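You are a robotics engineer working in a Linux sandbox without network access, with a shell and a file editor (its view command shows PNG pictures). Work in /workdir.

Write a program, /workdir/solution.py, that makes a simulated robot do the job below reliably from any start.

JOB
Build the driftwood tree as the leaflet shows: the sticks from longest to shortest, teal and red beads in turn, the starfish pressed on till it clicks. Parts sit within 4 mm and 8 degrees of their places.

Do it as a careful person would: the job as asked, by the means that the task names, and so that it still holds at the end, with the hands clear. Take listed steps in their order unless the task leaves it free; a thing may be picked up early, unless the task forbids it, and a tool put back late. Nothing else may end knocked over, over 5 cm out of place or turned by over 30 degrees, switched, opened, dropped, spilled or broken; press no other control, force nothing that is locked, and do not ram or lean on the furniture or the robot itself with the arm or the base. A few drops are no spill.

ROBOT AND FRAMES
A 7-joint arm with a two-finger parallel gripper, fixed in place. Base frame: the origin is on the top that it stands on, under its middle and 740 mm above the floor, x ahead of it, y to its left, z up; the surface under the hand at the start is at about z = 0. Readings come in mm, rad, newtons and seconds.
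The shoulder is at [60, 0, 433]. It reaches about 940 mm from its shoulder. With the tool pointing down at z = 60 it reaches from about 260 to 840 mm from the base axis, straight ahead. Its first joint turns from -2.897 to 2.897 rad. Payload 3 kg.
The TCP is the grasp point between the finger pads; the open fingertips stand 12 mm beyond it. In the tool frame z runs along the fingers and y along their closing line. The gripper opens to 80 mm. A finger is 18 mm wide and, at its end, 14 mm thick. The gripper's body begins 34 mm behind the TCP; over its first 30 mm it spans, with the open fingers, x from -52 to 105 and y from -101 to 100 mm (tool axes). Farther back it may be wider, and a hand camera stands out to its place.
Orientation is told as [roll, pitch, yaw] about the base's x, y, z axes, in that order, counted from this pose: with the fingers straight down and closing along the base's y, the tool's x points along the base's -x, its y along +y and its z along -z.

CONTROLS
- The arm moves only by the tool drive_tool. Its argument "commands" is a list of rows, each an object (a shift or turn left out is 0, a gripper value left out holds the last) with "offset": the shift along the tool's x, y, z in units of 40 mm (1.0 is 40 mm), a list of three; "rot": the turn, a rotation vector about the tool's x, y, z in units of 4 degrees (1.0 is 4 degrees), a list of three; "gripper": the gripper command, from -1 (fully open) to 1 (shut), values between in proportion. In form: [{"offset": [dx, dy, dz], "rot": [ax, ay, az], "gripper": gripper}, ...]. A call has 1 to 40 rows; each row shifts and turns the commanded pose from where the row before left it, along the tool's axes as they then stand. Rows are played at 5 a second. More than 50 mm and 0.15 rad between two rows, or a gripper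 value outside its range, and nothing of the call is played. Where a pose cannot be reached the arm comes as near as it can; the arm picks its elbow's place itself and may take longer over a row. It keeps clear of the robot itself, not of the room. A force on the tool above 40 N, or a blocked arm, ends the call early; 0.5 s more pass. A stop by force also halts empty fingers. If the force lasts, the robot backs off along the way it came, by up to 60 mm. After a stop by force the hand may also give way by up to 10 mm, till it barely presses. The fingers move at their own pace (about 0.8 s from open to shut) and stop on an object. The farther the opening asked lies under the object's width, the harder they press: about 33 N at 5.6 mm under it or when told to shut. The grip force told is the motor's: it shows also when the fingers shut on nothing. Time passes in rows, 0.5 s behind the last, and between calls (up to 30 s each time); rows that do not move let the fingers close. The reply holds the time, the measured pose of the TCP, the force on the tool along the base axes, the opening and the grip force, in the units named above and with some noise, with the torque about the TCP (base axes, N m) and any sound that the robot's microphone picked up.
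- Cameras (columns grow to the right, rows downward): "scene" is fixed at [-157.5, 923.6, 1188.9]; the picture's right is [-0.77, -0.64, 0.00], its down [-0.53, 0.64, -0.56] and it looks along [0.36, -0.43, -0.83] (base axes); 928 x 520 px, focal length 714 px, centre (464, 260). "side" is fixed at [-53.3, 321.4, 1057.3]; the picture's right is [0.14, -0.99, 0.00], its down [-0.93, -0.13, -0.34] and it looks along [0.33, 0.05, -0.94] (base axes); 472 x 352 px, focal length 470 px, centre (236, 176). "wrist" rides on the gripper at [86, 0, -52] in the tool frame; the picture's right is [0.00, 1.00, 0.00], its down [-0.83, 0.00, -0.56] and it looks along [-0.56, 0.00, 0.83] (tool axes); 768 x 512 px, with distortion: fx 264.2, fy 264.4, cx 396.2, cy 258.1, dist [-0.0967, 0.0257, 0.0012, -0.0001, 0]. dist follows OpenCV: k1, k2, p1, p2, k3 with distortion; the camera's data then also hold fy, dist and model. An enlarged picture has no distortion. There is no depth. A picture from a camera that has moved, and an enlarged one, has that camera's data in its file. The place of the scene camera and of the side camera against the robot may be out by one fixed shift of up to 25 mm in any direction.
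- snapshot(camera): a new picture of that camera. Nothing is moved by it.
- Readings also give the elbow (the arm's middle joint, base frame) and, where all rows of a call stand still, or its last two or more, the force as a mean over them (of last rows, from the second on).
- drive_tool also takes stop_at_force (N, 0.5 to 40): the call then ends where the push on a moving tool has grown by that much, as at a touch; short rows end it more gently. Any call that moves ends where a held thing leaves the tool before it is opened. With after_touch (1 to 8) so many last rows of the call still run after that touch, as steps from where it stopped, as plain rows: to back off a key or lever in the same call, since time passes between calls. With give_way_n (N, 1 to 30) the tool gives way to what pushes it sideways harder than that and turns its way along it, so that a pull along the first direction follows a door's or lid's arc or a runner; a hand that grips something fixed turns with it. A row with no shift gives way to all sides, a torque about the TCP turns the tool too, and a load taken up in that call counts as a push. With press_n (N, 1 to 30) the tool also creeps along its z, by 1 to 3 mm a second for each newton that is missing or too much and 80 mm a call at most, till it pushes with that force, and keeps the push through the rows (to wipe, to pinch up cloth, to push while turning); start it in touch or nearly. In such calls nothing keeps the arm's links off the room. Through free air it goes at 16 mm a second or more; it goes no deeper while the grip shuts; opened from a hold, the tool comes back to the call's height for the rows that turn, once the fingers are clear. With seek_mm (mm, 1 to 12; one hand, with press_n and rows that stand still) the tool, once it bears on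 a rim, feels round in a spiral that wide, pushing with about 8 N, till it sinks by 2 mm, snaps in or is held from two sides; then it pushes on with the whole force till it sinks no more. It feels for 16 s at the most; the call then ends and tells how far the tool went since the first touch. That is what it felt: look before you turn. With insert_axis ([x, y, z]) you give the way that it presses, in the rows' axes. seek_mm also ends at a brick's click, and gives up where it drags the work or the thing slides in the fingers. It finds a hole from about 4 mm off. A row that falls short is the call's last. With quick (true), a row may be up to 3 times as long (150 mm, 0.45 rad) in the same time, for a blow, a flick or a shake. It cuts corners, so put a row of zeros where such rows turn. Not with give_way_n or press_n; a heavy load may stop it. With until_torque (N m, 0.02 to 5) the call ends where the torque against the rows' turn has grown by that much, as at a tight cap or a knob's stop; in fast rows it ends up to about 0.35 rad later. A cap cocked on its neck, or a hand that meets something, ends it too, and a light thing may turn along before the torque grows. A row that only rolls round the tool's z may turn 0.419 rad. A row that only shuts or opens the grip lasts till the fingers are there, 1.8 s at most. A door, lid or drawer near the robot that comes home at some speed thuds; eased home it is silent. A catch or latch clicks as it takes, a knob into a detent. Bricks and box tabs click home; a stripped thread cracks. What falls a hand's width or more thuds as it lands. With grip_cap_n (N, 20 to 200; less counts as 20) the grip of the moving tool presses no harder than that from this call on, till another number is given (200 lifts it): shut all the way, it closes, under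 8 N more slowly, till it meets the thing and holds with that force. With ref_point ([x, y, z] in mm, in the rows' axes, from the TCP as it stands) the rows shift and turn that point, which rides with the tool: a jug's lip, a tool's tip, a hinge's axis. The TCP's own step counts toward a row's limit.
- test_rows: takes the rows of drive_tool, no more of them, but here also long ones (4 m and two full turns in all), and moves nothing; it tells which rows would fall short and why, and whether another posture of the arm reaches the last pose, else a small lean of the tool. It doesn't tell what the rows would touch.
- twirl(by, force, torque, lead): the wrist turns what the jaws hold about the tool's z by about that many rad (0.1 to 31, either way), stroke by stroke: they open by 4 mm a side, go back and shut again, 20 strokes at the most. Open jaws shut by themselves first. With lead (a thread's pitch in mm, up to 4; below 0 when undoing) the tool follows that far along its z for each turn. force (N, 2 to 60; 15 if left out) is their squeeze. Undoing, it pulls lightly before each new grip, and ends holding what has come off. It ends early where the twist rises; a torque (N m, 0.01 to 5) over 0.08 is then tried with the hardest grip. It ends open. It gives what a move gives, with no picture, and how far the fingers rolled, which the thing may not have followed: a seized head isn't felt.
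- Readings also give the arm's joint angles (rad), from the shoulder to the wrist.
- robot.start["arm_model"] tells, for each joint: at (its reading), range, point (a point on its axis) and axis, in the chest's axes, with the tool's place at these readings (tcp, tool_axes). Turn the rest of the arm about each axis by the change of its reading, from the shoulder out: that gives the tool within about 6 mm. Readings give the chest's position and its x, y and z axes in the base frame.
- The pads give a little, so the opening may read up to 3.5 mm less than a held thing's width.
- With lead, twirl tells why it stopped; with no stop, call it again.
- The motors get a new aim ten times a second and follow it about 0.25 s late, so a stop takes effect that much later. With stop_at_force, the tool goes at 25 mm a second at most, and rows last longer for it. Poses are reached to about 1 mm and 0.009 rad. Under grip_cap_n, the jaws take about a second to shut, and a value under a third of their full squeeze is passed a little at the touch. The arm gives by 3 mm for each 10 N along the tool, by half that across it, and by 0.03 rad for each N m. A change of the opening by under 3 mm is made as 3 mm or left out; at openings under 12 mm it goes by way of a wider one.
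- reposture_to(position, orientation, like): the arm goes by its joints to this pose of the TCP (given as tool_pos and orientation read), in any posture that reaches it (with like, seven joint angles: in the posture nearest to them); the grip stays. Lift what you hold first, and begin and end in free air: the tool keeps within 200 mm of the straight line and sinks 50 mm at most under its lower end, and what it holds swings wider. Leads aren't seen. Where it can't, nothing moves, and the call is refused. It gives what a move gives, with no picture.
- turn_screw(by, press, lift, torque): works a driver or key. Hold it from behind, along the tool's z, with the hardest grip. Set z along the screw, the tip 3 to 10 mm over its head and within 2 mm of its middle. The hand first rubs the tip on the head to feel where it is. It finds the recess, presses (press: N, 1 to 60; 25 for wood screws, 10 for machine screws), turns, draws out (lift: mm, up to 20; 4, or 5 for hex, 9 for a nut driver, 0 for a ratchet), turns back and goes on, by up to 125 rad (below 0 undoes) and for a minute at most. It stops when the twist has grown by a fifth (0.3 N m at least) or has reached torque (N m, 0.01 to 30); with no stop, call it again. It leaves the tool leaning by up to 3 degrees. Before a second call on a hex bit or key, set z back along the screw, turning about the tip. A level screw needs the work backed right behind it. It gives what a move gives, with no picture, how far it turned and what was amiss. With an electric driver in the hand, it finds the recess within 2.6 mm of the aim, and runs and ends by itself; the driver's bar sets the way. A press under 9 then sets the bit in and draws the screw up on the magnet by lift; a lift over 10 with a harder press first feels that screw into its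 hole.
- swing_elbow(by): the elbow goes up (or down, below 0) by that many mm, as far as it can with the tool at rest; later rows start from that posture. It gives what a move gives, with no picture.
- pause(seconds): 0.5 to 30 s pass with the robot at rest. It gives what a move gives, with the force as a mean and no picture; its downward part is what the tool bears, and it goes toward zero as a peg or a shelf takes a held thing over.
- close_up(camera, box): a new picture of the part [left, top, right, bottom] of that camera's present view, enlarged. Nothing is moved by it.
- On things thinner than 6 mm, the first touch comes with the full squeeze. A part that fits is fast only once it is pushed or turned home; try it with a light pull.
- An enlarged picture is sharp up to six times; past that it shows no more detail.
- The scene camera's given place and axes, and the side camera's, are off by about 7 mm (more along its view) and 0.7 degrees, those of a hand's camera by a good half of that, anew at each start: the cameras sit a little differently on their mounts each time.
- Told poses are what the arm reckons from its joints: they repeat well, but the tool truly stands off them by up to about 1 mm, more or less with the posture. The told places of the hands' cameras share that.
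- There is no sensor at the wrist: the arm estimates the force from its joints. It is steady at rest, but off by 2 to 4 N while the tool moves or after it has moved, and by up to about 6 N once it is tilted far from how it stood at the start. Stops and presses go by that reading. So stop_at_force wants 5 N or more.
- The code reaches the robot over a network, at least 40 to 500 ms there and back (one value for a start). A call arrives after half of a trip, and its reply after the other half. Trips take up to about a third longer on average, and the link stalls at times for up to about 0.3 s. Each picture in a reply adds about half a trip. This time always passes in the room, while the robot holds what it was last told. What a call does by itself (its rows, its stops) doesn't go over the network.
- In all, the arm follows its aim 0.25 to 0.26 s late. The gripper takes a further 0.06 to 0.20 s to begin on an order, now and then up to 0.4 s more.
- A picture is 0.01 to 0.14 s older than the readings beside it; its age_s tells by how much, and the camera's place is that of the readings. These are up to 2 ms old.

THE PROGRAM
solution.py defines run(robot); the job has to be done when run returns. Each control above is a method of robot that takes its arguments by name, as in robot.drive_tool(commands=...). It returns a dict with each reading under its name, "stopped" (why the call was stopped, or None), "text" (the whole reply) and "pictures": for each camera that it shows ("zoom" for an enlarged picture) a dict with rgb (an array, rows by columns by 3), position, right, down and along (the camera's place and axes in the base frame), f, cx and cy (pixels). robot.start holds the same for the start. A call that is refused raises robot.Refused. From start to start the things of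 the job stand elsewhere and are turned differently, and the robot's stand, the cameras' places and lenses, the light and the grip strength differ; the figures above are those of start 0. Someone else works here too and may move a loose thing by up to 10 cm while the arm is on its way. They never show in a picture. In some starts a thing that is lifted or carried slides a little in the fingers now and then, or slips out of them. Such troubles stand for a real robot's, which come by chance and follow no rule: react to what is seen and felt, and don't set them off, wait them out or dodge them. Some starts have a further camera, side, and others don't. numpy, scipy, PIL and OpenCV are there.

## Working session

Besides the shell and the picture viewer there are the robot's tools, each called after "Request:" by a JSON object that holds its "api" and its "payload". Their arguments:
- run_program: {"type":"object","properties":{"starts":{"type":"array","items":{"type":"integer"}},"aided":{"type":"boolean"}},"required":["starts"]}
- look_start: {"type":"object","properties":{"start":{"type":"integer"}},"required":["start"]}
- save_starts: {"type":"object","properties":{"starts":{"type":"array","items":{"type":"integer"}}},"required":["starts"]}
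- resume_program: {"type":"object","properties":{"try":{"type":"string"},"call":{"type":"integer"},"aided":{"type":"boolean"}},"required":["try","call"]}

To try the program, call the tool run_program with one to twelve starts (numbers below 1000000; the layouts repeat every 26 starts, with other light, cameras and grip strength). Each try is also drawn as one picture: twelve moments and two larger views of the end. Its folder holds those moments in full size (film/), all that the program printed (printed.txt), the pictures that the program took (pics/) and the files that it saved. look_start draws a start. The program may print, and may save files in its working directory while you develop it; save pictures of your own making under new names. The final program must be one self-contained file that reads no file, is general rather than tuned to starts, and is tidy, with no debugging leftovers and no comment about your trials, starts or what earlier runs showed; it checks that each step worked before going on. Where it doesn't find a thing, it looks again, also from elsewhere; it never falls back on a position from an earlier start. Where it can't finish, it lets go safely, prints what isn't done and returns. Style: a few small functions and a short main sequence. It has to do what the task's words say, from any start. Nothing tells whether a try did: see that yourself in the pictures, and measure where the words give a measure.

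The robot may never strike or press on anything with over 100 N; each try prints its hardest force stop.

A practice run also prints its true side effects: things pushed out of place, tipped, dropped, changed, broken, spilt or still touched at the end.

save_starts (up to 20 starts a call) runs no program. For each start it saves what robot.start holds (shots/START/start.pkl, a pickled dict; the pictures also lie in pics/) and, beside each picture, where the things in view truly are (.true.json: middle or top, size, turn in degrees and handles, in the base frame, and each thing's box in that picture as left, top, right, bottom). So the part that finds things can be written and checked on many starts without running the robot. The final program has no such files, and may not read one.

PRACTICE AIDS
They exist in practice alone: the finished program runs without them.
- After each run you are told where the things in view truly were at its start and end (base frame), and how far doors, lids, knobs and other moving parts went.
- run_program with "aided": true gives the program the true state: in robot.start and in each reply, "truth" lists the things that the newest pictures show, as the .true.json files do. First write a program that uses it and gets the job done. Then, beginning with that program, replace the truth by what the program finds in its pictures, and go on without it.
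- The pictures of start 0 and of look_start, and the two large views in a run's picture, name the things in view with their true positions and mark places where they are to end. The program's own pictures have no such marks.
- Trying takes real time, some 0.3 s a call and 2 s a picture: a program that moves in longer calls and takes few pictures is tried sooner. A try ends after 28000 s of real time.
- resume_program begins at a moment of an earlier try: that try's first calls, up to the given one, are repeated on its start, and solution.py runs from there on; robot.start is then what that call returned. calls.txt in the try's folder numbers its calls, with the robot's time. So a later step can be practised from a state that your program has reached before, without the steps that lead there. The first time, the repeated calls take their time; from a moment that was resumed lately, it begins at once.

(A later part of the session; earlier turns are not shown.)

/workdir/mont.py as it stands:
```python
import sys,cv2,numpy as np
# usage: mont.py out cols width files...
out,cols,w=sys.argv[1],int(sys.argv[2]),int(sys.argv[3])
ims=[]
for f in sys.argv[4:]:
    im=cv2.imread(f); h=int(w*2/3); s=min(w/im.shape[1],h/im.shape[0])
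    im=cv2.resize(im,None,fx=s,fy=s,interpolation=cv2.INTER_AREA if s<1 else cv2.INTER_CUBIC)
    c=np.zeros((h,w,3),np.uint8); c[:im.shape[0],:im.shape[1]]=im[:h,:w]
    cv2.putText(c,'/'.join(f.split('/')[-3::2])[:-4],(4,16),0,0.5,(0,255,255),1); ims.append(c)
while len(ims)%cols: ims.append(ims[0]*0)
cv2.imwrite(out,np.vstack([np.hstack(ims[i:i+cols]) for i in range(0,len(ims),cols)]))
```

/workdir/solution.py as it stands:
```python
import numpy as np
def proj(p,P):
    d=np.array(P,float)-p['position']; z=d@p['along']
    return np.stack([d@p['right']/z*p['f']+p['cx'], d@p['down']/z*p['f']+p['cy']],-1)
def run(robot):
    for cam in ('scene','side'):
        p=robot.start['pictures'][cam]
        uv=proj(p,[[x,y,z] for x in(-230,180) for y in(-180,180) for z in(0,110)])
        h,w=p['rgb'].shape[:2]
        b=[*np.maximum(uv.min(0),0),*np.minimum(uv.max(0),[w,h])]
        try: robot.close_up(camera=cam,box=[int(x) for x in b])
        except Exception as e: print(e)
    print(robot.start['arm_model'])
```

View /workdir/view/m.png

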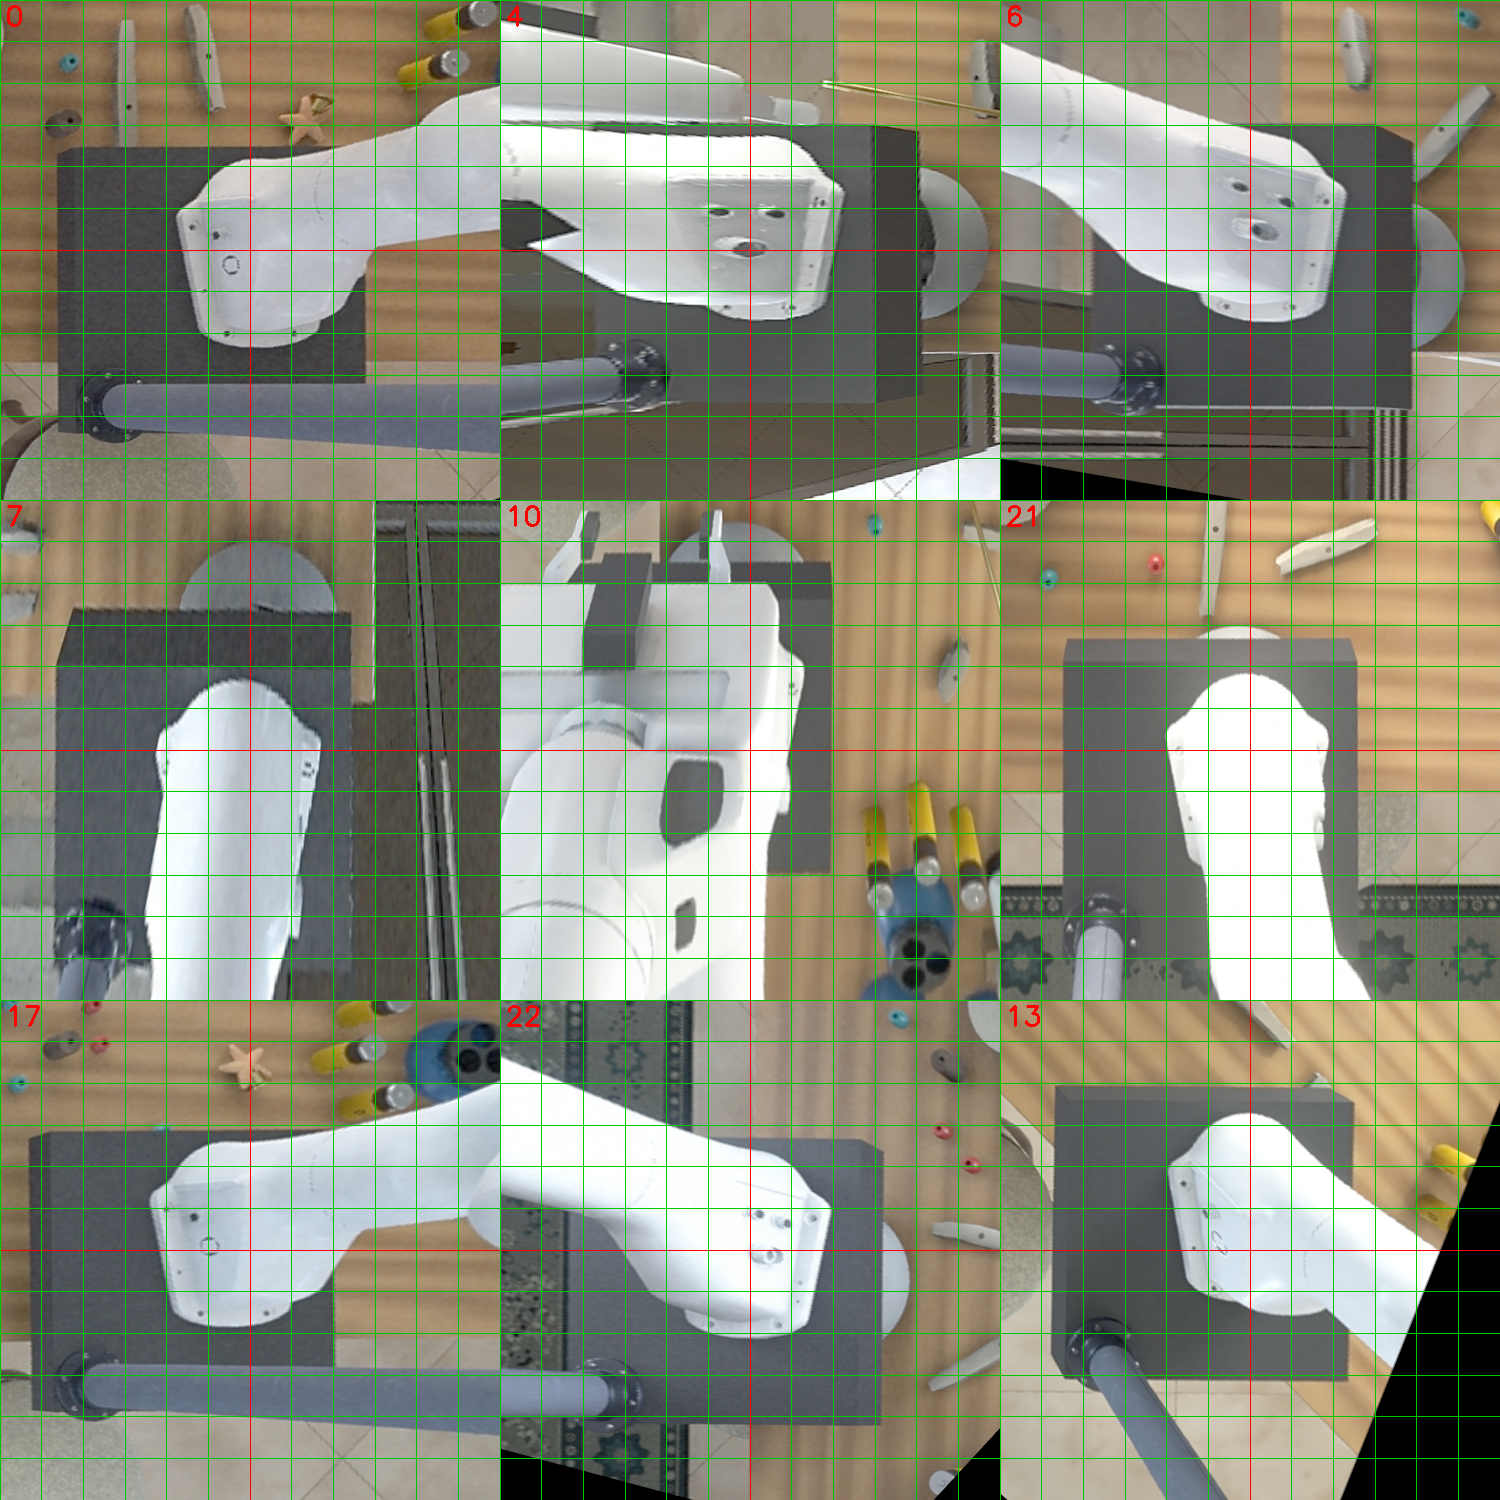

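```bash
cd /workdir; cat > lib0.py <<'EOF'
import numpy as np, time
from scipy.spatial.transform import Rotation as Rot
DOWN=np.diag([-1.,1,-1])
def ori(yaw,tilt=0):
    return Rot.from_euler('z',yaw,degrees=True).as_matrix()@DOWN@Rot.from_euler('y',tilt,degrees=True).as_matrix()
def mkrows(p0,R0,p,R,step=40,ang=0.12):
    p=np.array(p,float); rv=Rot.from_matrix(R0.T@R).as_rotvec()
    n=max(1,int(np.ceil(max(np.linalg.norm(p-p0)/step,np.linalg.norm(rv)/ang))))
    out=[]
    for i in range(n):
        Ri=R0@Rot.from_rotvec(rv*i/n).as_matrix()
        out.append({'offset':list(Ri.T@(p-p0)/n/40),'rot':list(np.degrees(rv)/n/4)})
    return out
class A:
    def __init__(s,robot):
        s.r=robot; s.upd(robot.start); s.cp,s.cR=s.p,s.R
    def upd(s,r):
        s.last=r
        s.p=np.array(r['tool_pos'],float); s.R=Rot.from_euler('xyz',r['orientation']).as_matrix()@DOWN
        return r
    def go(s,p,R=None,step=40,g=None,**k):
        R=s.cR if R is None else R
        rows=mkrows(s.cp,s.cR,p,R,step)
        if g is not None: rows[0]['gripper']=1-g/40
        t=time.time()
        while rows:
            r=s.upd(s.r.drive_tool(commands=rows[:40],**k)); rows=rows[40:]
            if r['stopped']: break
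        s.cp,s.cR=(s.p,s.R) if r['stopped'] else (np.array(p,float),R)
        print('go',np.round(p,1),'->',np.round(s.p-p,1),'rot err',np.round(np.degrees(Rot.from_matrix(s.R.T@R).as_rotvec()),2),r['wrist_force'],r['finger_gap'],r['stopped'],r['joint angles'],r['clock'],r.get('heard'))
        return r
    def grip(s,g,**k):
        r=s.upd(s.r.drive_tool(commands=[{'gripper':1-g/40}],**k)); print('grip',r['finger_gap'],r['grip_force'],r.get('heard')); return r
    def test(s,poses):
        rows=[];p,R=s.cp,s.cR
        for q,Q in poses:
            rows+=mkrows(p,R,q,Q,4000,2); p,R=np.array(q,float),Q
        return s.r.test_rows(commands=rows)['text']
EOF
cat lib0.py > solution.py; cat >> solution.py <<'EOF'
def run(robot):
    a=A(robot)
    a.go([420,0,380],ori(0))
    a.go([420,0,380],ori(0))
    for yaw,tilt in [(0,0),(0,15),(0,25),(0,35),(0,40),(0,45),(0,50),(0,60),(25,45),(-25,45),(90,0),(-90,0)]:
        R=ori(yaw,tilt)
        print(yaw,tilt,np.round(R[:,2],2),a.test([([420,0,200],R),([420,0,16],R),([100,0,16],R)]))
    for yaw,tilt in [(180,0),(180,-10),(180,-22),(180,-40)]:
        R=ori(yaw,tilt)
        print(yaw,tilt,np.round(R[:,2],2),a.test([([420,0,200],ori(-90)),([420,0,200],R),([420,0,16],R),([100,0,16],R)]))
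        print(yaw,tilt,np.round(R[:,2],2),a.test([([420,0,200],ori(90)),([420,0,200],R),([420,0,16],R),([100,0,16],R)]))
    for yaw,tilt in [(-90,0),(-90,20),(-90,35),(-90,45),(-70,45),(-50,45)]:
        R=ori(yaw,tilt)
        print('side',yaw,tilt,np.round(R[:,2],2),a.test([([95,-420,200],R),([95,-420,16],R),([95,-100,16],R)]))
    # star views
    for p,R in [([260,-150,150],ori(0,34)),([260,-150,70],ori(0,34)),([260,-150,150],ori(0,34)),([330,-130,100],ori(0,70)),([330,-130,200],ori(0,34)),([260,-200,120],ori(-70,50))]:
        a.go(p,R); robot.snapshot(camera='wrist')
EOF
```

```text
(no output)
```

Request:
{"api": "run_program", "payload": {"starts": [0]}}

```text
start 0: the program ran to its end; ended at 15 s after 40 calls; force stops 0; side effects: none; picture: runs/006_start0/film.png
truly, at the start (base frame, mm): stone tree stand middle [310.0, 330.0, 137.0], turned -90.0 degrees; trunk piece middle [200.0, 174.0, 14.0], turned 134.0 degrees; driftwood stick middle [225.0, 441.0, 8.0], turned 6.0 degrees; teal bead middle [482.0, 114.0, 7.0], turned 163.0 degrees; driftwood stick middle [221.0, 90.0, 8.0], turned 2.0 degrees; red bead middle [386.0, 72.0, 7.0], turned 54.0 degrees; driftwood stick middle [386.0, 585.0, 8.0], turned -103.0 degrees; teal bead middle [78.0, 322.0, 7.0], turned -129.0 degrees; driftwood stick middle [424.0, 357.0, 8.0], turned 91.0 degrees; red bead middle [444.0, 169.0, 7.0], turned -34.0 degrees; driftwood stick middle [287.0, -14.0, 8.0], turned 8.0 degrees; teal bead middle [282.0, 161.0, 7.0], turned -1.0 degrees; driftwood stick middle [217.0, 636.0, 8.0], turned -60.0 degrees; red bead middle [190.0, 341.0, 7.0], turned -151.0 degrees; driftwood stick middle [484.0, -38.0, 8.0], turned -74.0 degrees; teal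 bead middle [375.0, 158.0, 7.0], turned 121.0 degrees
truly, at the end (base frame, mm): stone tree stand middle [310.0, 330.0, 137.0], turned -90.0 degrees; trunk piece middle [200.0, 174.0, 14.0], turned 134.0 degrees; driftwood stick middle [225.0, 441.0, 8.0], turned 6.0 degrees; teal bead middle [482.0, 114.0, 7.0], turned 163.0 degrees; driftwood stick middle [221.0, 90.0, 8.0], turned 2.0 degrees; red bead middle [386.0, 72.0, 7.0], turned 54.0 degrees; driftwood stick middle [386.0, 585.0, 8.0], turned -103.0 degrees; teal bead middle [78.0, 322.0, 7.0], turned -129.0 degrees; driftwood stick middle [424.0, 357.0, 8.0], turned 91.0 degrees; red bead middle [444.0, 169.0, 7.0], turned -34.0 degrees; driftwood stick middle [287.0, -14.0, 8.0], turned 8.0 degrees; teal bead middle [282.0, 161.0, 7.0], turned -1.0 degrees; driftwood stick middle [217.0, 636.0, 8.0], turned -60.0 degrees; red bead middle [190.0, 341.0, 7.0], turned -151.0 degrees; driftwood stick middle [484.0, -38.0, 8.0], turned -74.0 degrees; teal bead middle [375.0, 158.0, 7.0], turned 121.0 degrees
ow 2, 3, 4 (row 2: joint 2, 7 at its end (1 is at the shoulder); short by 1.0 mm and 0.122 rad; no clear posture reaches the last pose from here)
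180 -40 [-0.64  0.   -0.77] would fall short: row 4 (row 4: the arm would meet the robot's body; short by 60.0 mm and 0.0 rad; no clear posture reaches the last pose from here)
side -90 0 [ 0.  0. -1.] would fall short: row 3 (row 3: the arm would meet the robot's body; short by 141.0 mm and 0.0 rad; no clear posture reaches the last pose from here)
side -90 20 [-0.    0.34 -0.94] would fall short: row 3 (row 3: the arm would meet the robot's body; short by 107.0 mm and 0.0 rad; no clear posture reaches the last pose from here)
side -90 35 [-0.    0.57 -0.82] would fall short: row 3 (row 3: the arm would meet the robot's body; short by 33.0 mm and 0.0 rad; no clear posture reaches the last pose from here)
side -90 45 [-0.    0.71 -0.71] would fall short: row 3 (row 3: the arm would meet the robot's body; short by 14.0 mm and 0.0 rad; no clear posture reaches the last pose from here)
side -70 45 [-0.24  0.66 -0.71] would fall short: row 3 (row 3: the arm would meet the robot's body; short by 21.0 mm and 0.0 rad; no clear posture reaches the last pose from here; it does with the tool turned by [0.244, 0.087, 0.0] rad about the base axes)
side -50 45 [-0.45  0.54 -0.71] would fall short: row 3 (row 3: the arm would meet the robot's body; short by 40.0 mm and 0.0 rad; no clear posture reaches the last pose from here; it does with the tool turned by [0.401, 0.332, 0.0] rad about the base axes)
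go [ 260 -150  150] -> [-0.7 -0.2 -0.4] rot err [ 0.06 -0.09 -0.09] [-1.3, 1.1, 2.3] 80.0 None [-0.262, 0.157, -0.239, 2.812, -0.356, 0.744, -0.173] 5.8 None
go [ 260 -150   70] -> [ 0.3  0.4 -0.3] rot err [ 0.06 -0.21 -0.09] [-1.5, 2.7, 1.9] 80.0 None [-0.269, 0.482, -0.216, 2.721, -0.347, 0.511, -0.136] 6.9 None
go [ 260 -150  150] -> [-0.5  0.8 -0.4] rot err [-0.05  0.2  -0.1 ] [-0.4, 0.5, 0.0] 80.0 None [-0.255, 0.154, -0.244, 2.817, -0.356, 0.737, -0.171] 7.9 None
go [ 330 -130  100] -> [ 0.   0.7 -0.2] rot err [0.31 0.1  0.14] [-0.9, 0.4, 3.3] 80.0 None [-0.148, 0.763, -0.117, 2.138, -0.187, 1.44, -0.136] 9.8 None
go [ 330 -130  200] -> [-0.5 -0.1 -0.1] rot err [0.05 0.2  0.1 ] [0.0, -0.7, -1.2] 80.0 None [-0.194, 0.08, -0.157, 2.662, -0.222, 0.972, -0.178] 11.7 None
go [ 260 -200  120] -> [-0.3  0.2 -0.7] rot err [ 0.24  0.1  -0.01] [3.6, -0.5, 2.4] 80.0 None [-0.555, 0.494, -0.323, 2.457, 0.435, 1.124, -0.066] 14.5 None
```

```bash
cd /workdir; D=$(ls -d runs/* | tail -1); cat $D/printed.txt | cut -c1-330; python3 mont.py view/m.png 3 600 $D/pics/0[1-9]*wrist.png
```

```text
go [420   0 380] -> [-0.6  0.1 -0.1] rot err [-0.11  0.17  0.23] [-0.1, 0.4, -1.7] 80.0 None [0.005, -0.525, -0.005, 2.731, -0.003, 0.934, 0.0] 1.4 None
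go [420   0 380] -> [-0.4  0.2 -0.3] rot err [-0.11  0.    0.17] [0.1, 0.5, -1.6] 80.0 None [0.005, -0.524, -0.003, 2.728, -0.005, 0.935, 0.002] 2.1 None
0 0 [ 0.  0. -1.] would fall short: row 3 (row 3: the arm would meet the robot's body; short by 157.0 mm and 0.0 rad; no clear posture reaches the last pose from here)
0 15 [-0.26  0.   -0.97] would fall short: row 3 (row 3: the arm would meet the robot's body; short by 133.0 mm and 0.0 rad; no clear posture reaches the last pose from here)
0 25 [-0.42  0.   -0.91] would fall short: row 3 (row 3: the arm would meet the robot's body; short by 121.0 mm and 0.0 rad; no clear posture reaches the last pose from here)
0 35 [-0.57  0.   -0.82] would fall short: row 3 (row 3: the arm would meet the robot's body; short by 106.0 mm and 0.0 rad; no clear posture reaches the last pose from here)
0 40 [-0.64  0.   -0.77] would fall short: row 3 (row 3: the arm would meet the robot's body; short by 97.0 mm and 0.0 rad; no clear posture reaches the last pose from here)
0 45 [-0.71  0.   -0.71] would fall short: row 3 (row 3: the arm would meet the robot's body; short by 87.0 mm and 0.0 rad; no clear posture reaches the last pose from here)
0 50 [-0.77  0.   -0.64] would fall short: row 3 (row 3: the arm would meet the robot's body; short by 77.0 mm and 0.0 rad; no clear posture reaches the last pose from here)
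0 60 [-0.87  0.   -0.5 ] would fall short: row 3 (row 3: the arm would meet the robot's body; short by 57.0 mm and 0.0 rad; no clear posture reaches the last pose from here; it does with the tool turned by [0.0, 0.524, 0.0] rad about the base axes)
25 45 [-0.64 -0.3  -0.71] would fall short: row 3 (row 3: the arm would meet the robot's body; short by 89.0 mm and 0.0 rad; no clear posture reaches the last pose from here)
-25 45 [-0.64  0.3  -0.71] would fall short: row 3 (row 3: the arm would meet the robot's body; short by 90.0 mm and 0.0 rad; no clear posture reaches the last pose from here)
90 0 [ 0.  0. -1.] would fall short: row 3 (row 3: the arm would meet the robot's body; short by 156.0 mm and 0.0 rad; no clear posture reaches the last pose from here)
-90 0 [ 0.  0. -1.] would fall short: row 3 (row 3: the arm would meet the robot's body; short by 149.0 mm and 0.0 rad; no clear posture reaches the last pose from here)
180 0 [ 0.  0. -1.] would fall short: row 2, 3, 4 (row 2: joint 7 at its end (1 is at the shoulder); short by 1.0 mm and 0.14 rad; no clear posture reaches the last pose from here)
180 0 [ 0.  0. -1.] would fall short: row 4 (row 4: the arm would meet the robot's body; short by 107.0 mm and 0.0 rad; no clear posture reaches the last pose from here)
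180 -10 [-0.17  0.   -0.98] would fall short: row 2, 3, 4 (row 2: joint 2, 7 at its end (1 is at the shoulder); short by 1.0 mm and 0.157 rad; no clear posture reaches the last pose from here)
180 -10 [-0.17  0.   -0.98] would fall short: row 4 (row 4: the arm would meet the robot's body; short by 91.0 mm and 0.0 rad; no clear posture reaches the last pose from here)
180 -22 [-0.37  0.   -0.93] would fall short: row 2, 3, 4 (row 2: joint 2, 7 at its end (1 is at the shoulder); short by 1.0 mm and 0.14 rad; no clear posture reaches the last pose from here)
180 -22 [-0.37  0.   -0.93] would fall short: row 4 (row 4: the arm would meet the robot's body; short by 80.0 mm and 0.0 rad; no clear posture reaches the last pose from here)
180 -40 [-0.64  0.   -0.77] would fall short: row 2, 3, 4 (row 2: joint 2, 7 at its end (1 is at the shoulder); short by 1.0 mm and 0.122 rad; no clear posture reaches the last pose from here)
180 -40 [-0.64  0.   -0.77] would fall short: row 4 (row 4: the arm would meet the robot's body; short by 60.0 mm and 0.0 rad; no clear posture reaches the last pose from here)
side -90 0 [ 0.  0. -1.] would fall short: row 3 (row 3: the arm would meet the robot's body; short by 141.0 mm and 0.0 rad; no clear posture reaches the last pose from here)
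side -90 20 [-0.    0.34 -0.94] would fall short: row 3 (row 3: the arm would meet the robot's body; short by 107.0 mm and 0.0 rad; no clear posture reaches the last pose from here)
side -90 35 [-0.    0.57 -0.82] would fall short: row 3 (row 3: the arm would meet the robot's body; short by 33.0 mm and 0.0 rad; no clear posture reaches the last pose from here)
side -90 45 [-0.    0.71 -0.71] would fall short: row 3 (row 3: the arm would meet the robot's body; short by 14.0 mm and 0.0 rad; no clear posture reaches the last pose from here)
side -70 45 [-0.24  0.66 -0.71] would fall short: row 3 (row 3: the arm would meet the robot's body; short by 21.0 mm and 0.0 rad; no clear posture reaches the last pose from here; it does with the tool turned by [0.244, 0.087, 0.0] rad about the base axes)
side -50 45 [-0.45  0.54 -0.71] would fall short: row 3 (row 3: the arm would meet the robot's body; short by 40.0 mm and 0.0 rad; no clear posture reaches the last pose from here; it does with the tool turned by [0.401, 0.332, 0.0] rad about the base axes)
go [ 260 -150  150] -> [-0.7 -0.2 -0.4] rot err [ 0.06 -0.09 -0.09] [-1.3, 1.1, 2.3] 80.0 None [-0.262, 0.157, -0.239, 2.812, -0.356, 0.744, -0.173] 5.8 None
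go [ 260 -150   70] -> [ 0.3  0.4 -0.3] rot err [ 0.06 -0.21 -0.09] [-1.5, 2.7, 1.9] 80.0 None [-0.269, 0.482, -0.216, 2.721, -0.347, 0.511, -0.136] 6.9 None
go [ 260 -150  150] -> [-0.5  0.8 -0.4] rot err [-0.05  0.2  -0.1 ] [-0.4, 0.5, 0.0] 80.0 None [-0.255, 0.154, -0.244, 2.817, -0.356, 0.737, -0.171] 7.9 None
go [ 330 -130  100] -> [ 0.   0.7 -0.2] rot err [0.31 0.1  0.14] [-0.9, 0.4, 3.3] 80.0 None [-0.148, 0.763, -0.117, 2.138, -0.187, 1.44, -0.136] 9.8 None
go [ 330 -130  200] -> [-0.5 -0.1 -0.1] rot err [0.05 0.2  0.1 ] [0.0, -0.7, -1.2] 80.0 None [-0.194, 0.08, -0.157, 2.662, -0.222, 0.972, -0.178] 11.7 None
go [ 260 -200  120] -> [-0.3  0.2 -0.7] rot err [ 0.24  0.1  -0.01] [3.6, -0.5, 2.4] 80.0 None [-0.555, 0.494, -0.323, 2.457, 0.435, 1.124, -0.066] 14.5 None
```

View /workdir/view/m.png

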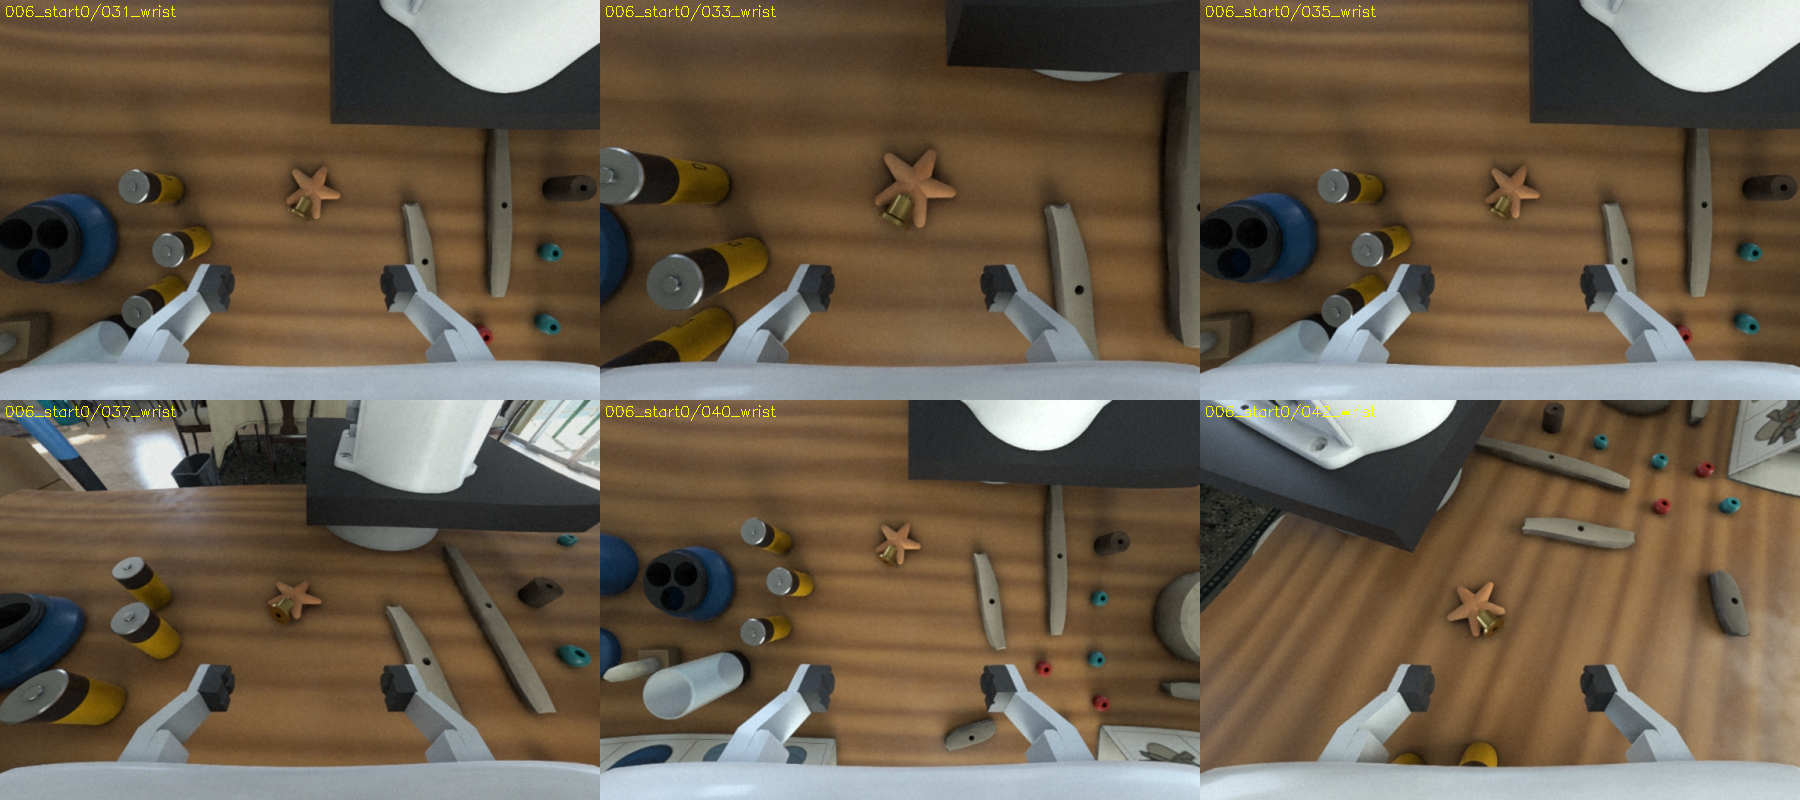

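```bash
cd /workdir; cat lib0.py > solution.py; cat >> solution.py <<'EOF'
import pickle
def proj(p,P):
    d=np.array(P,float)-p['position']; z=d@p['along']
    return np.stack([d@p['right']/z*p['f']+p['cx'], d@p['down']/z*p['f']+p['cy']],-1)
def run(robot):
    a=A(robot); sc=robot.start['pictures']['scene']; log=[]
    a.go([483,41,420],ori(0))
    P=np.array([330,330,430.])
    v=P-sc['position']; v/=np.linalg.norm(v)
    z=np.array([0,0,-1.]); z-=v*(z@v); z/=np.linalg.norm(z)
    for k,(x,y) in enumerate([(np.cross(v,z),v),(v,np.cross(z,v)),(-v,-np.cross(z,v))]):
        R=np.stack([x,y,z],1)
        e=Rot.from_matrix(R@DOWN).as_euler('xyz')
        t=time.time()
        try: r=robot.reposture_to(position=list(P),orientation=list(e))
        except Exception as ex: print(ex); continue
        a.upd(r); a.cp,a.cR=P,R
        print(r['tool_pos'],r['orientation'],e,r['joint angles'],r['clock'],time.time()-t)
        r=a.grip(40)
        c=proj(sc,P-z*100)
        for w in (170,):
            im=robot.close_up(camera='scene',box=[int(max(0,c[0]-w)),int(max(0,c[1]-w)),int(c[0]+w),int(c[1]+w*.8)])['pictures']['zoom']
            log.append((r,im))
    pickle.dump(log,open('log.pkl','wb'))
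EOF
python3 - <<'EOF'
import pickle
print({tuple(pickle.load(open(f'shots/{s}/start.pkl','rb'))['chest position']) for s in range(26)})
for s in range(0,26,5):
    p=pickle.load(open(f'shots/{s}/start.pkl','rb'))['pictures']['wrist']; print({k:v for k,v in p.items() if k in('f','fy','cx','cy','dist','model')},p['rgb'].shape)
EOF
```

```text
{(0.1, 0.1, 433.0), (-0.2, 0.0, 432.9), (0.1, 0.1, 433.1), (0.2, 0.1, 433.0), (-0.1, 0.0, 432.9), (-0.1, -0.2, 433.0), (0.0, 0.1, 432.9), (0.2, -0.2, 433.0), (0.0, -0.1, 433.0), (-0.0, -0.1, 433.1), (-0.1, -0.1, 433.0), (-0.1, -0.1, 433.1), (-0.3, -0.1, 432.9), (-0.0, 0.2, 432.9), (-0.1, 0.1, 433.2), (-0.0, -0.0, 433.0), (0.0, 0.0, 433.1), (-0.1, -0.1, 432.9), (0.1, 0.0, 433.0), (0.1, 0.3, 433.1), (0.1, -0.0, 433.1), (-0.1, -0.0, 433.0), (0.0, 0.1, 433.0)}
{'f': 264.2, 'cx': 396.2, 'cy': 258.1, 'fy': 264.4, 'dist': array([-0.0967,  0.0257,  0.0012, -0.0001,  0.    ]), 'model': 'radial'} (512, 768, 3)
{'f': 264.2, 'cx': 396.2, 'cy': 258.1, 'fy': 264.4, 'dist': array([-0.0967,  0.0257,  0.0012, -0.0001,  0.    ]), 'model': 'radial'} (512, 768, 3)
{'f': 264.2, 'cx': 396.2, 'cy': 258.1, 'fy': 264.4, 'dist': array([-0.0967,  0.0257,  0.0012, -0.0001,  0.    ]), 'model': 'radial'} (512, 768, 3)
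{'f': 264.2, 'cx': 396.2, 'cy': 258.1, 'fy': 264.4, 'dist': array([-0.0967,  0.0257,  0.0012, -0.0001,  0.    ]), 'model': 'radial'} (512, 768, 3)
{'f': 264.2, 'cx': 396.2, 'cy': 258.1, 'fy': 264.4, 'dist': array([-0.0967,  0.0257,  0.0012, -0.0001,  0.    ]), 'model': 'radial'} (512, 768, 3)
{'f': 264.2, 'cx': 396.2, 'cy': 258.1, 'fy': 264.4, 'dist': array([-0.0967,  0.0257,  0.0012, -0.0001,  0.    ]), 'model': 'radial'} (512, 768, 3)
```

Request:
{"api": "run_program", "payload": {"starts": [0]}}

```text
start 0: the program ran to its end; ended at 16 s after 10 calls; force stops 0; side effects: none; picture: runs/007_start0/film.png
truly, at the start (base frame, mm): stone tree stand middle [310.0, 330.0, 137.0], turned -90.0 degrees; trunk piece middle [200.0, 174.0, 14.0], turned 134.0 degrees; driftwood stick middle [225.0, 441.0, 8.0], turned 6.0 degrees; teal bead middle [482.0, 114.0, 7.0], turned 163.0 degrees; driftwood stick middle [221.0, 90.0, 8.0], turned 2.0 degrees; red bead middle [386.0, 72.0, 7.0], turned 54.0 degrees; driftwood stick middle [386.0, 585.0, 8.0], turned -103.0 degrees; teal bead middle [78.0, 322.0, 7.0], turned -129.0 degrees; driftwood stick middle [424.0, 357.0, 8.0], turned 91.0 degrees; red bead middle [444.0, 169.0, 7.0], turned -34.0 degrees; driftwood stick middle [287.0, -14.0, 8.0], turned 8.0 degrees; teal bead middle [282.0, 161.0, 7.0], turned -1.0 degrees; driftwood stick middle [217.0, 636.0, 8.0], turned -60.0 degrees; red bead middle [190.0, 341.0, 7.0], turned -151.0 degrees; driftwood stick middle [484.0, -38.0, 8.0], turned -74.0 degrees; teal bead middle [375.0, 158.0, 7.0], turned 121.0 degrees
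truly, at the end (base frame, mm): stone tree stand middle [310.0, 330.0, 137.0], turned -90.0 degrees; trunk piece middle [200.0, 174.0, 14.0], turned 134.0 degrees; driftwood stick middle [225.0, 441.0, 8.0], turned 6.0 degrees; teal bead middle [482.0, 114.0, 7.0], turned 163.0 degrees; driftwood stick middle [221.0, 90.0, 8.0], turned 2.0 degrees; red bead middle [386.0, 72.0, 7.0], turned 54.0 degrees; driftwood stick middle [386.0, 585.0, 8.0], turned -103.0 degrees; teal bead middle [78.0, 322.0, 7.0], turned -129.0 degrees; driftwood stick middle [424.0, 357.0, 8.0], turned 91.0 degrees; red bead middle [444.0, 169.0, 7.0], turned -34.0 degrees; driftwood stick middle [287.0, -14.0, 8.0], turned 8.0 degrees; teal bead middle [282.0, 161.0, 7.0], turned -1.0 degrees; driftwood stick middle [217.0, 636.0, 8.0], turned -60.0 degrees; red bead middle [190.0, 341.0, 7.0], turned -151.0 degrees; driftwood stick middle [484.0, -38.0, 8.0], turned -74.0 degrees; teal bead middle [375.0, 158.0, 7.0], turned 121.0 degrees
go [483  41 420] -> [-0.6 -0.1  0.1] rot err [-0.11  0.11  0.11] [-0.9, -0.6, -1.7] 80.0 None [0.045, -0.361, 0.049, 2.482, 0.017, 1.018, 0.08] 1.4 None
[329.9, 329.4, 429.7] [-0.782, 0.003, -2.454] [-0.77935657  0.         -2.454022  ] [1.899, -0.941, -1.197, 2.562, -0.105, 0.883, -2.927] 6.2 3.681748390197754
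grip 40.0 0.0 None
[329.7, 329.7, 429.8] [0.005, -0.78, 2.257] [ 0.         -0.77935657  2.25836698] [0.873, -0.328, -0.258, 2.503, 0.777, 1.155, -2.028] 9.8 2.2634198665618896
grip 40.0 0.2 None
[330.0, 329.8, 429.7] [-0.005, 0.781, -0.885] [ 0.          0.77935657 -0.88322567] [0.353, -0.319, 0.223, 2.484, 0.897, 1.265, 1.025] 15.5 3.3897271156311035
grip 40.0 0.0 None
```

```bash
cd /workdir; D=$(ls -d runs/* | tail -1); ls $D; python3 - $D <<'EOF'
import sys,pickle,numpy as np,cv2
from lib0 import *
L=pickle.load(open(sys.argv[1]+'/log.pkl','rb'))
def proj(p,P):
    d=np.array(P,float)-p['position']; z=d@p['along']
    return np.stack([d@p['right']/z*p['f']+p['cx'], d@p['down']/z*p['f']+p['cy']],-1)
ims=[]
for k,(r,p) in enumerate(L):
    R=Rot.from_euler('xyz',r['orientation']).as_matrix()@DOWN
    ax=0 if abs(R[:,1]@p['along'])>0.7 else 1
    U,Z=np.meshgrid(np.arange(-150,150,.5),np.arange(-320,40,.5))
    uv=proj(p,r['tool_pos']+U[...,None]*R[:,ax]+Z[...,None]*R[:,2]).astype('f4')
    im=cv2.remap(p['rgb'][...,::-1].copy(),uv[...,0],uv[...,1],cv2.INTER_LINEAR)
    for u in range(-150,150,50): cv2.line(im,(2*(u+150),0),(2*(u+150),720),(0,0,255) if u==0 else (0,200,0),1)
    for z in range(-300,40,50): cv2.line(im,(0,2*(z+320)),(600,2*(z+320)),(0,0,255) if z==0 else (0,200,0),1)
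    ims.append(im)
cv2.imwrite('view/m.png',np.hstack(ims))
EOF
```

```text
calls.txt
film
film.png
log.pkl
pics
printed.txt
solution.py
```

View /workdir/view/m.png

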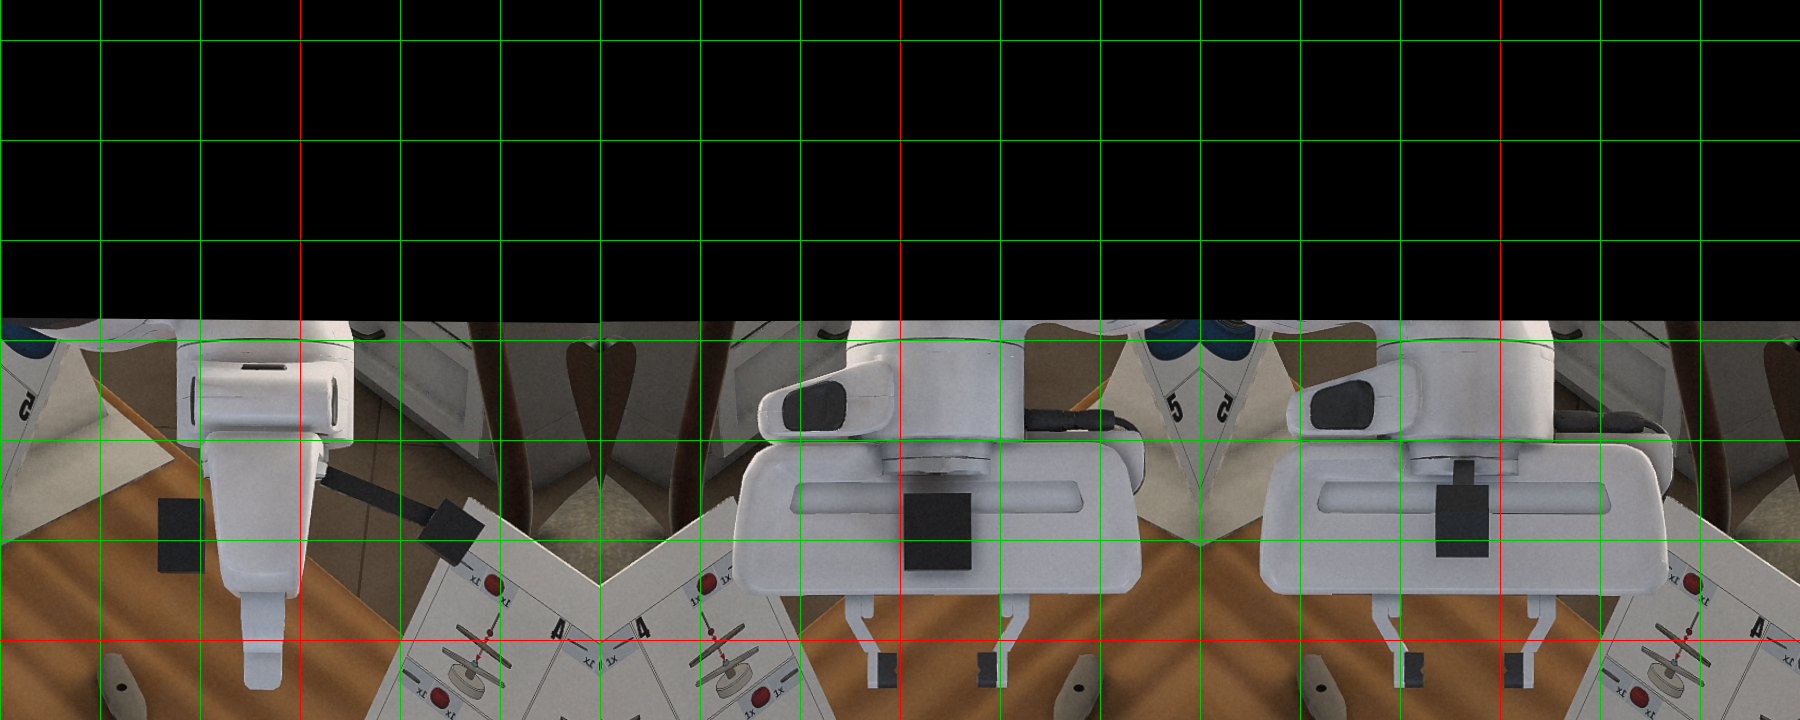

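```bash
cd /workdir; cat > kin.py <<'EOF'
import numpy as np
from scipy.spatial.transform import Rotation as Rot
DOWN = np.diag([-1.0, 1.0, -1.0])
def turn(axis, degrees):
    return Rot.from_euler(axis, degrees, degrees=True).as_matrix()
def facing(yaw, tilt):
    return turn("z", yaw) @ DOWN @ turn("y", tilt)
class Chain:
    def __init__(self, start):
        m = start["arm_model"]
        self.at = np.array(m["at"]); self.low, self.high = np.array(m["range"]).T
        self.points = np.array(m["point"]) + start["chest position"]
        self.axes = np.array(m["axis"]); self.axes /= np.linalg.norm(self.axes, axis=1)[:, None]
        self.tcp = np.array(m["tcp"]) + start["chest position"]
        self.tool = Rot.from_matrix(np.array(m["tool_axes"]).T).as_matrix()
        self.skew = np.cross(np.eye(3), self.axes[:, None, :])
    def forward(self, q):
        R, t = np.tile(np.eye(3), (len(q), 1, 1)), np.zeros((len(q), 3))
        points, axes = [], []
        for K, point, axis, a in zip(self.skew, self.points, self.axes, (q - self.at).T[..., None, None]):
            points.append(R @ point + t); axes.append(R @ axis)
            R = R @ (np.eye(3) + np.sin(a) * K + (1 - np.cos(a)) * (K @ K))
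            t = points[-1] - R @ point
        return R @ self.tcp + t, R @ self.tool, np.stack(points, 1), np.stack(axes, 1)
    def inverse(self, pos, rot, q, rounds=40, tidy=0.2):
        for k in range(rounds):
            p, R, points, axes = self.forward(q)
            err = np.hstack([(pos - p) / 300, Rot.from_matrix(rot @ R.transpose(0, 2, 1)).as_rotvec()])
            J = np.concatenate([np.cross(axes, p[:, None] - points) / 300, axes], 2).transpose(0, 2, 1)
            inv = J.transpose(0, 2, 1) @ np.linalg.inv(J @ J.transpose(0, 2, 1) + 2e-3 * np.eye(6))
            pull = np.maximum(self.low + 0.4 - q, 0) - np.maximum(q - self.high + 0.4, 0)
            pull[:, 2] -= 0.3 * q[:, 2]
            pull *= tidy * (k < rounds - 6)
            dq = pull + (inv @ (err - (J @ pull[..., None])[..., 0])[..., None])[..., 0]
            q = np.clip(q + dq / np.maximum(1, np.abs(dq).max(1, keepdims=True) / 0.4), self.low + 0.06, self.high - 0.06)
        return q, np.linalg.norm(err, axis=1) < 3e-3
EOF
python3 - <<'EOF'
import pickle,time
from kin import *
c=Chain(pickle.load(open('shots/0/start.pkl','rb')))
for s in (1,4,16):
    d=pickle.load(open(f'shots/{s}/start.pkl','rb')); p,R,_,_=c.forward(np.array([d['joint angles']])); print(p-d['tool_pos'])
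az=np.radians(np.arange(-99,100,33.))
pos=np.stack([60+470*np.cos(az),470*np.sin(az),0*az+410],1); R=np.array([facing(np.degrees(a),30) for a in az])
q=np.array([[a,0.2,0,2,0,.8,0] for a in az]); t=time.time(); print(c.inverse(pos,R,q),time.time()-t)
EOF
cat kin.py lib0.py > solution.py; cat >> solution.py <<'EOF'
import pickle
def run(robot):
    a=A(robot); c=Chain(robot.start); pics=[]; fingers=[]
    a.go([*a.p[:2],400])
    az=np.arange(-99,100,33.)
    if a.p[1]>0: az=az[::-1]
    now=np.degrees(np.arctan2(a.p[1],a.p[0]-60))
    def goto(z):
        P=np.array([60+470*np.cos(np.radians(z)),470*np.sin(np.radians(z)),410]); R=facing(z,30)
        q,ok=c.inverse(P[None],R[None],np.array([[np.radians(z),0.2,0,2,0,.8,0]]))
        r=robot.reposture_to(position=list(P),orientation=list(Rot.from_matrix(R@DOWN).as_euler('xyz')),like=list(q[0]))
        a.upd(r); a.cp,a.cR=P,R
        return r,q[0]
    for z in np.linspace(now,az[0],int(abs(now-az[0])/50)+2)[1:-1]: goto(z)
    for k,z in enumerate(az):
        r,q=goto(z)
        if k==1: print(np.round(r['joint angles']-q,2),r['clock'])
        pics.append((r,robot.snapshot(camera='wrist')['pictures']['wrist']))
        if k==3:
            for g,boxes in ((80,[[200,310,350,410],[440,310,590,410]]),(20,[[320,310,470,410]])):
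                r=a.grip(g)
                for b in boxes: fingers.append((r,robot.close_up(camera='wrist',box=b)['pictures']['zoom']))
            a.grip(80)
    pickle.dump((pics,fingers),open('log.pkl','wb'))
EOF
```

```text
[[0.26771067 0.09920194 0.3199956 ]]
[[-0.19201575 -0.32958765  0.30095877]]
[[0.31993869 0.56866752 0.0989425 ]]
(array([[-1.72781711e+00,  1.16820253e-01,  1.36127782e-05,
         1.93340013e+00,  1.15464332e-04,  1.61491552e+00,
        -3.46996867e-05],
       [-1.15202385e+00,  1.16776245e-01, -1.78897620e-05,
         1.93345794e+00,  2.02050742e-05,  1.61490172e+00,
        -2.11070588e-04],
       [-5.76192082e-01,  1.16557247e-01, -4.20509546e-05,
         1.93374559e+00, -5.28898495e-05,  1.61483306e+00,
        -3.46360155e-04],
       [-2.80869028e-04,  1.16233894e-01, -5.10766338e-05,
         1.93417022e+00, -8.02419038e-05,  1.61473177e+00,
        -3.96920376e-04],
       [ 5.75725133e-01,  1.15910502e-01, -4.20457305e-05,
         1.93459482e+00, -5.29926127e-05,  1.61463057e+00,
        -3.46414260e-04],
       [ 1.15181068e+00,  1.15691431e-01, -1.78632794e-05,
         1.93488240e+00,  2.00989375e-05,  1.61456208e+00,
        -2.11114718e-04],
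       [ 1.72793483e+00,  1.15647397e-01,  1.36663893e-05,
         1.93494020e+00,  1.15442946e-04,  1.61454832e+00,
        -3.46816771e-05]]), array([ True,  True,  True,  True,  True,  True,  True])) 0.01808953285217285
```

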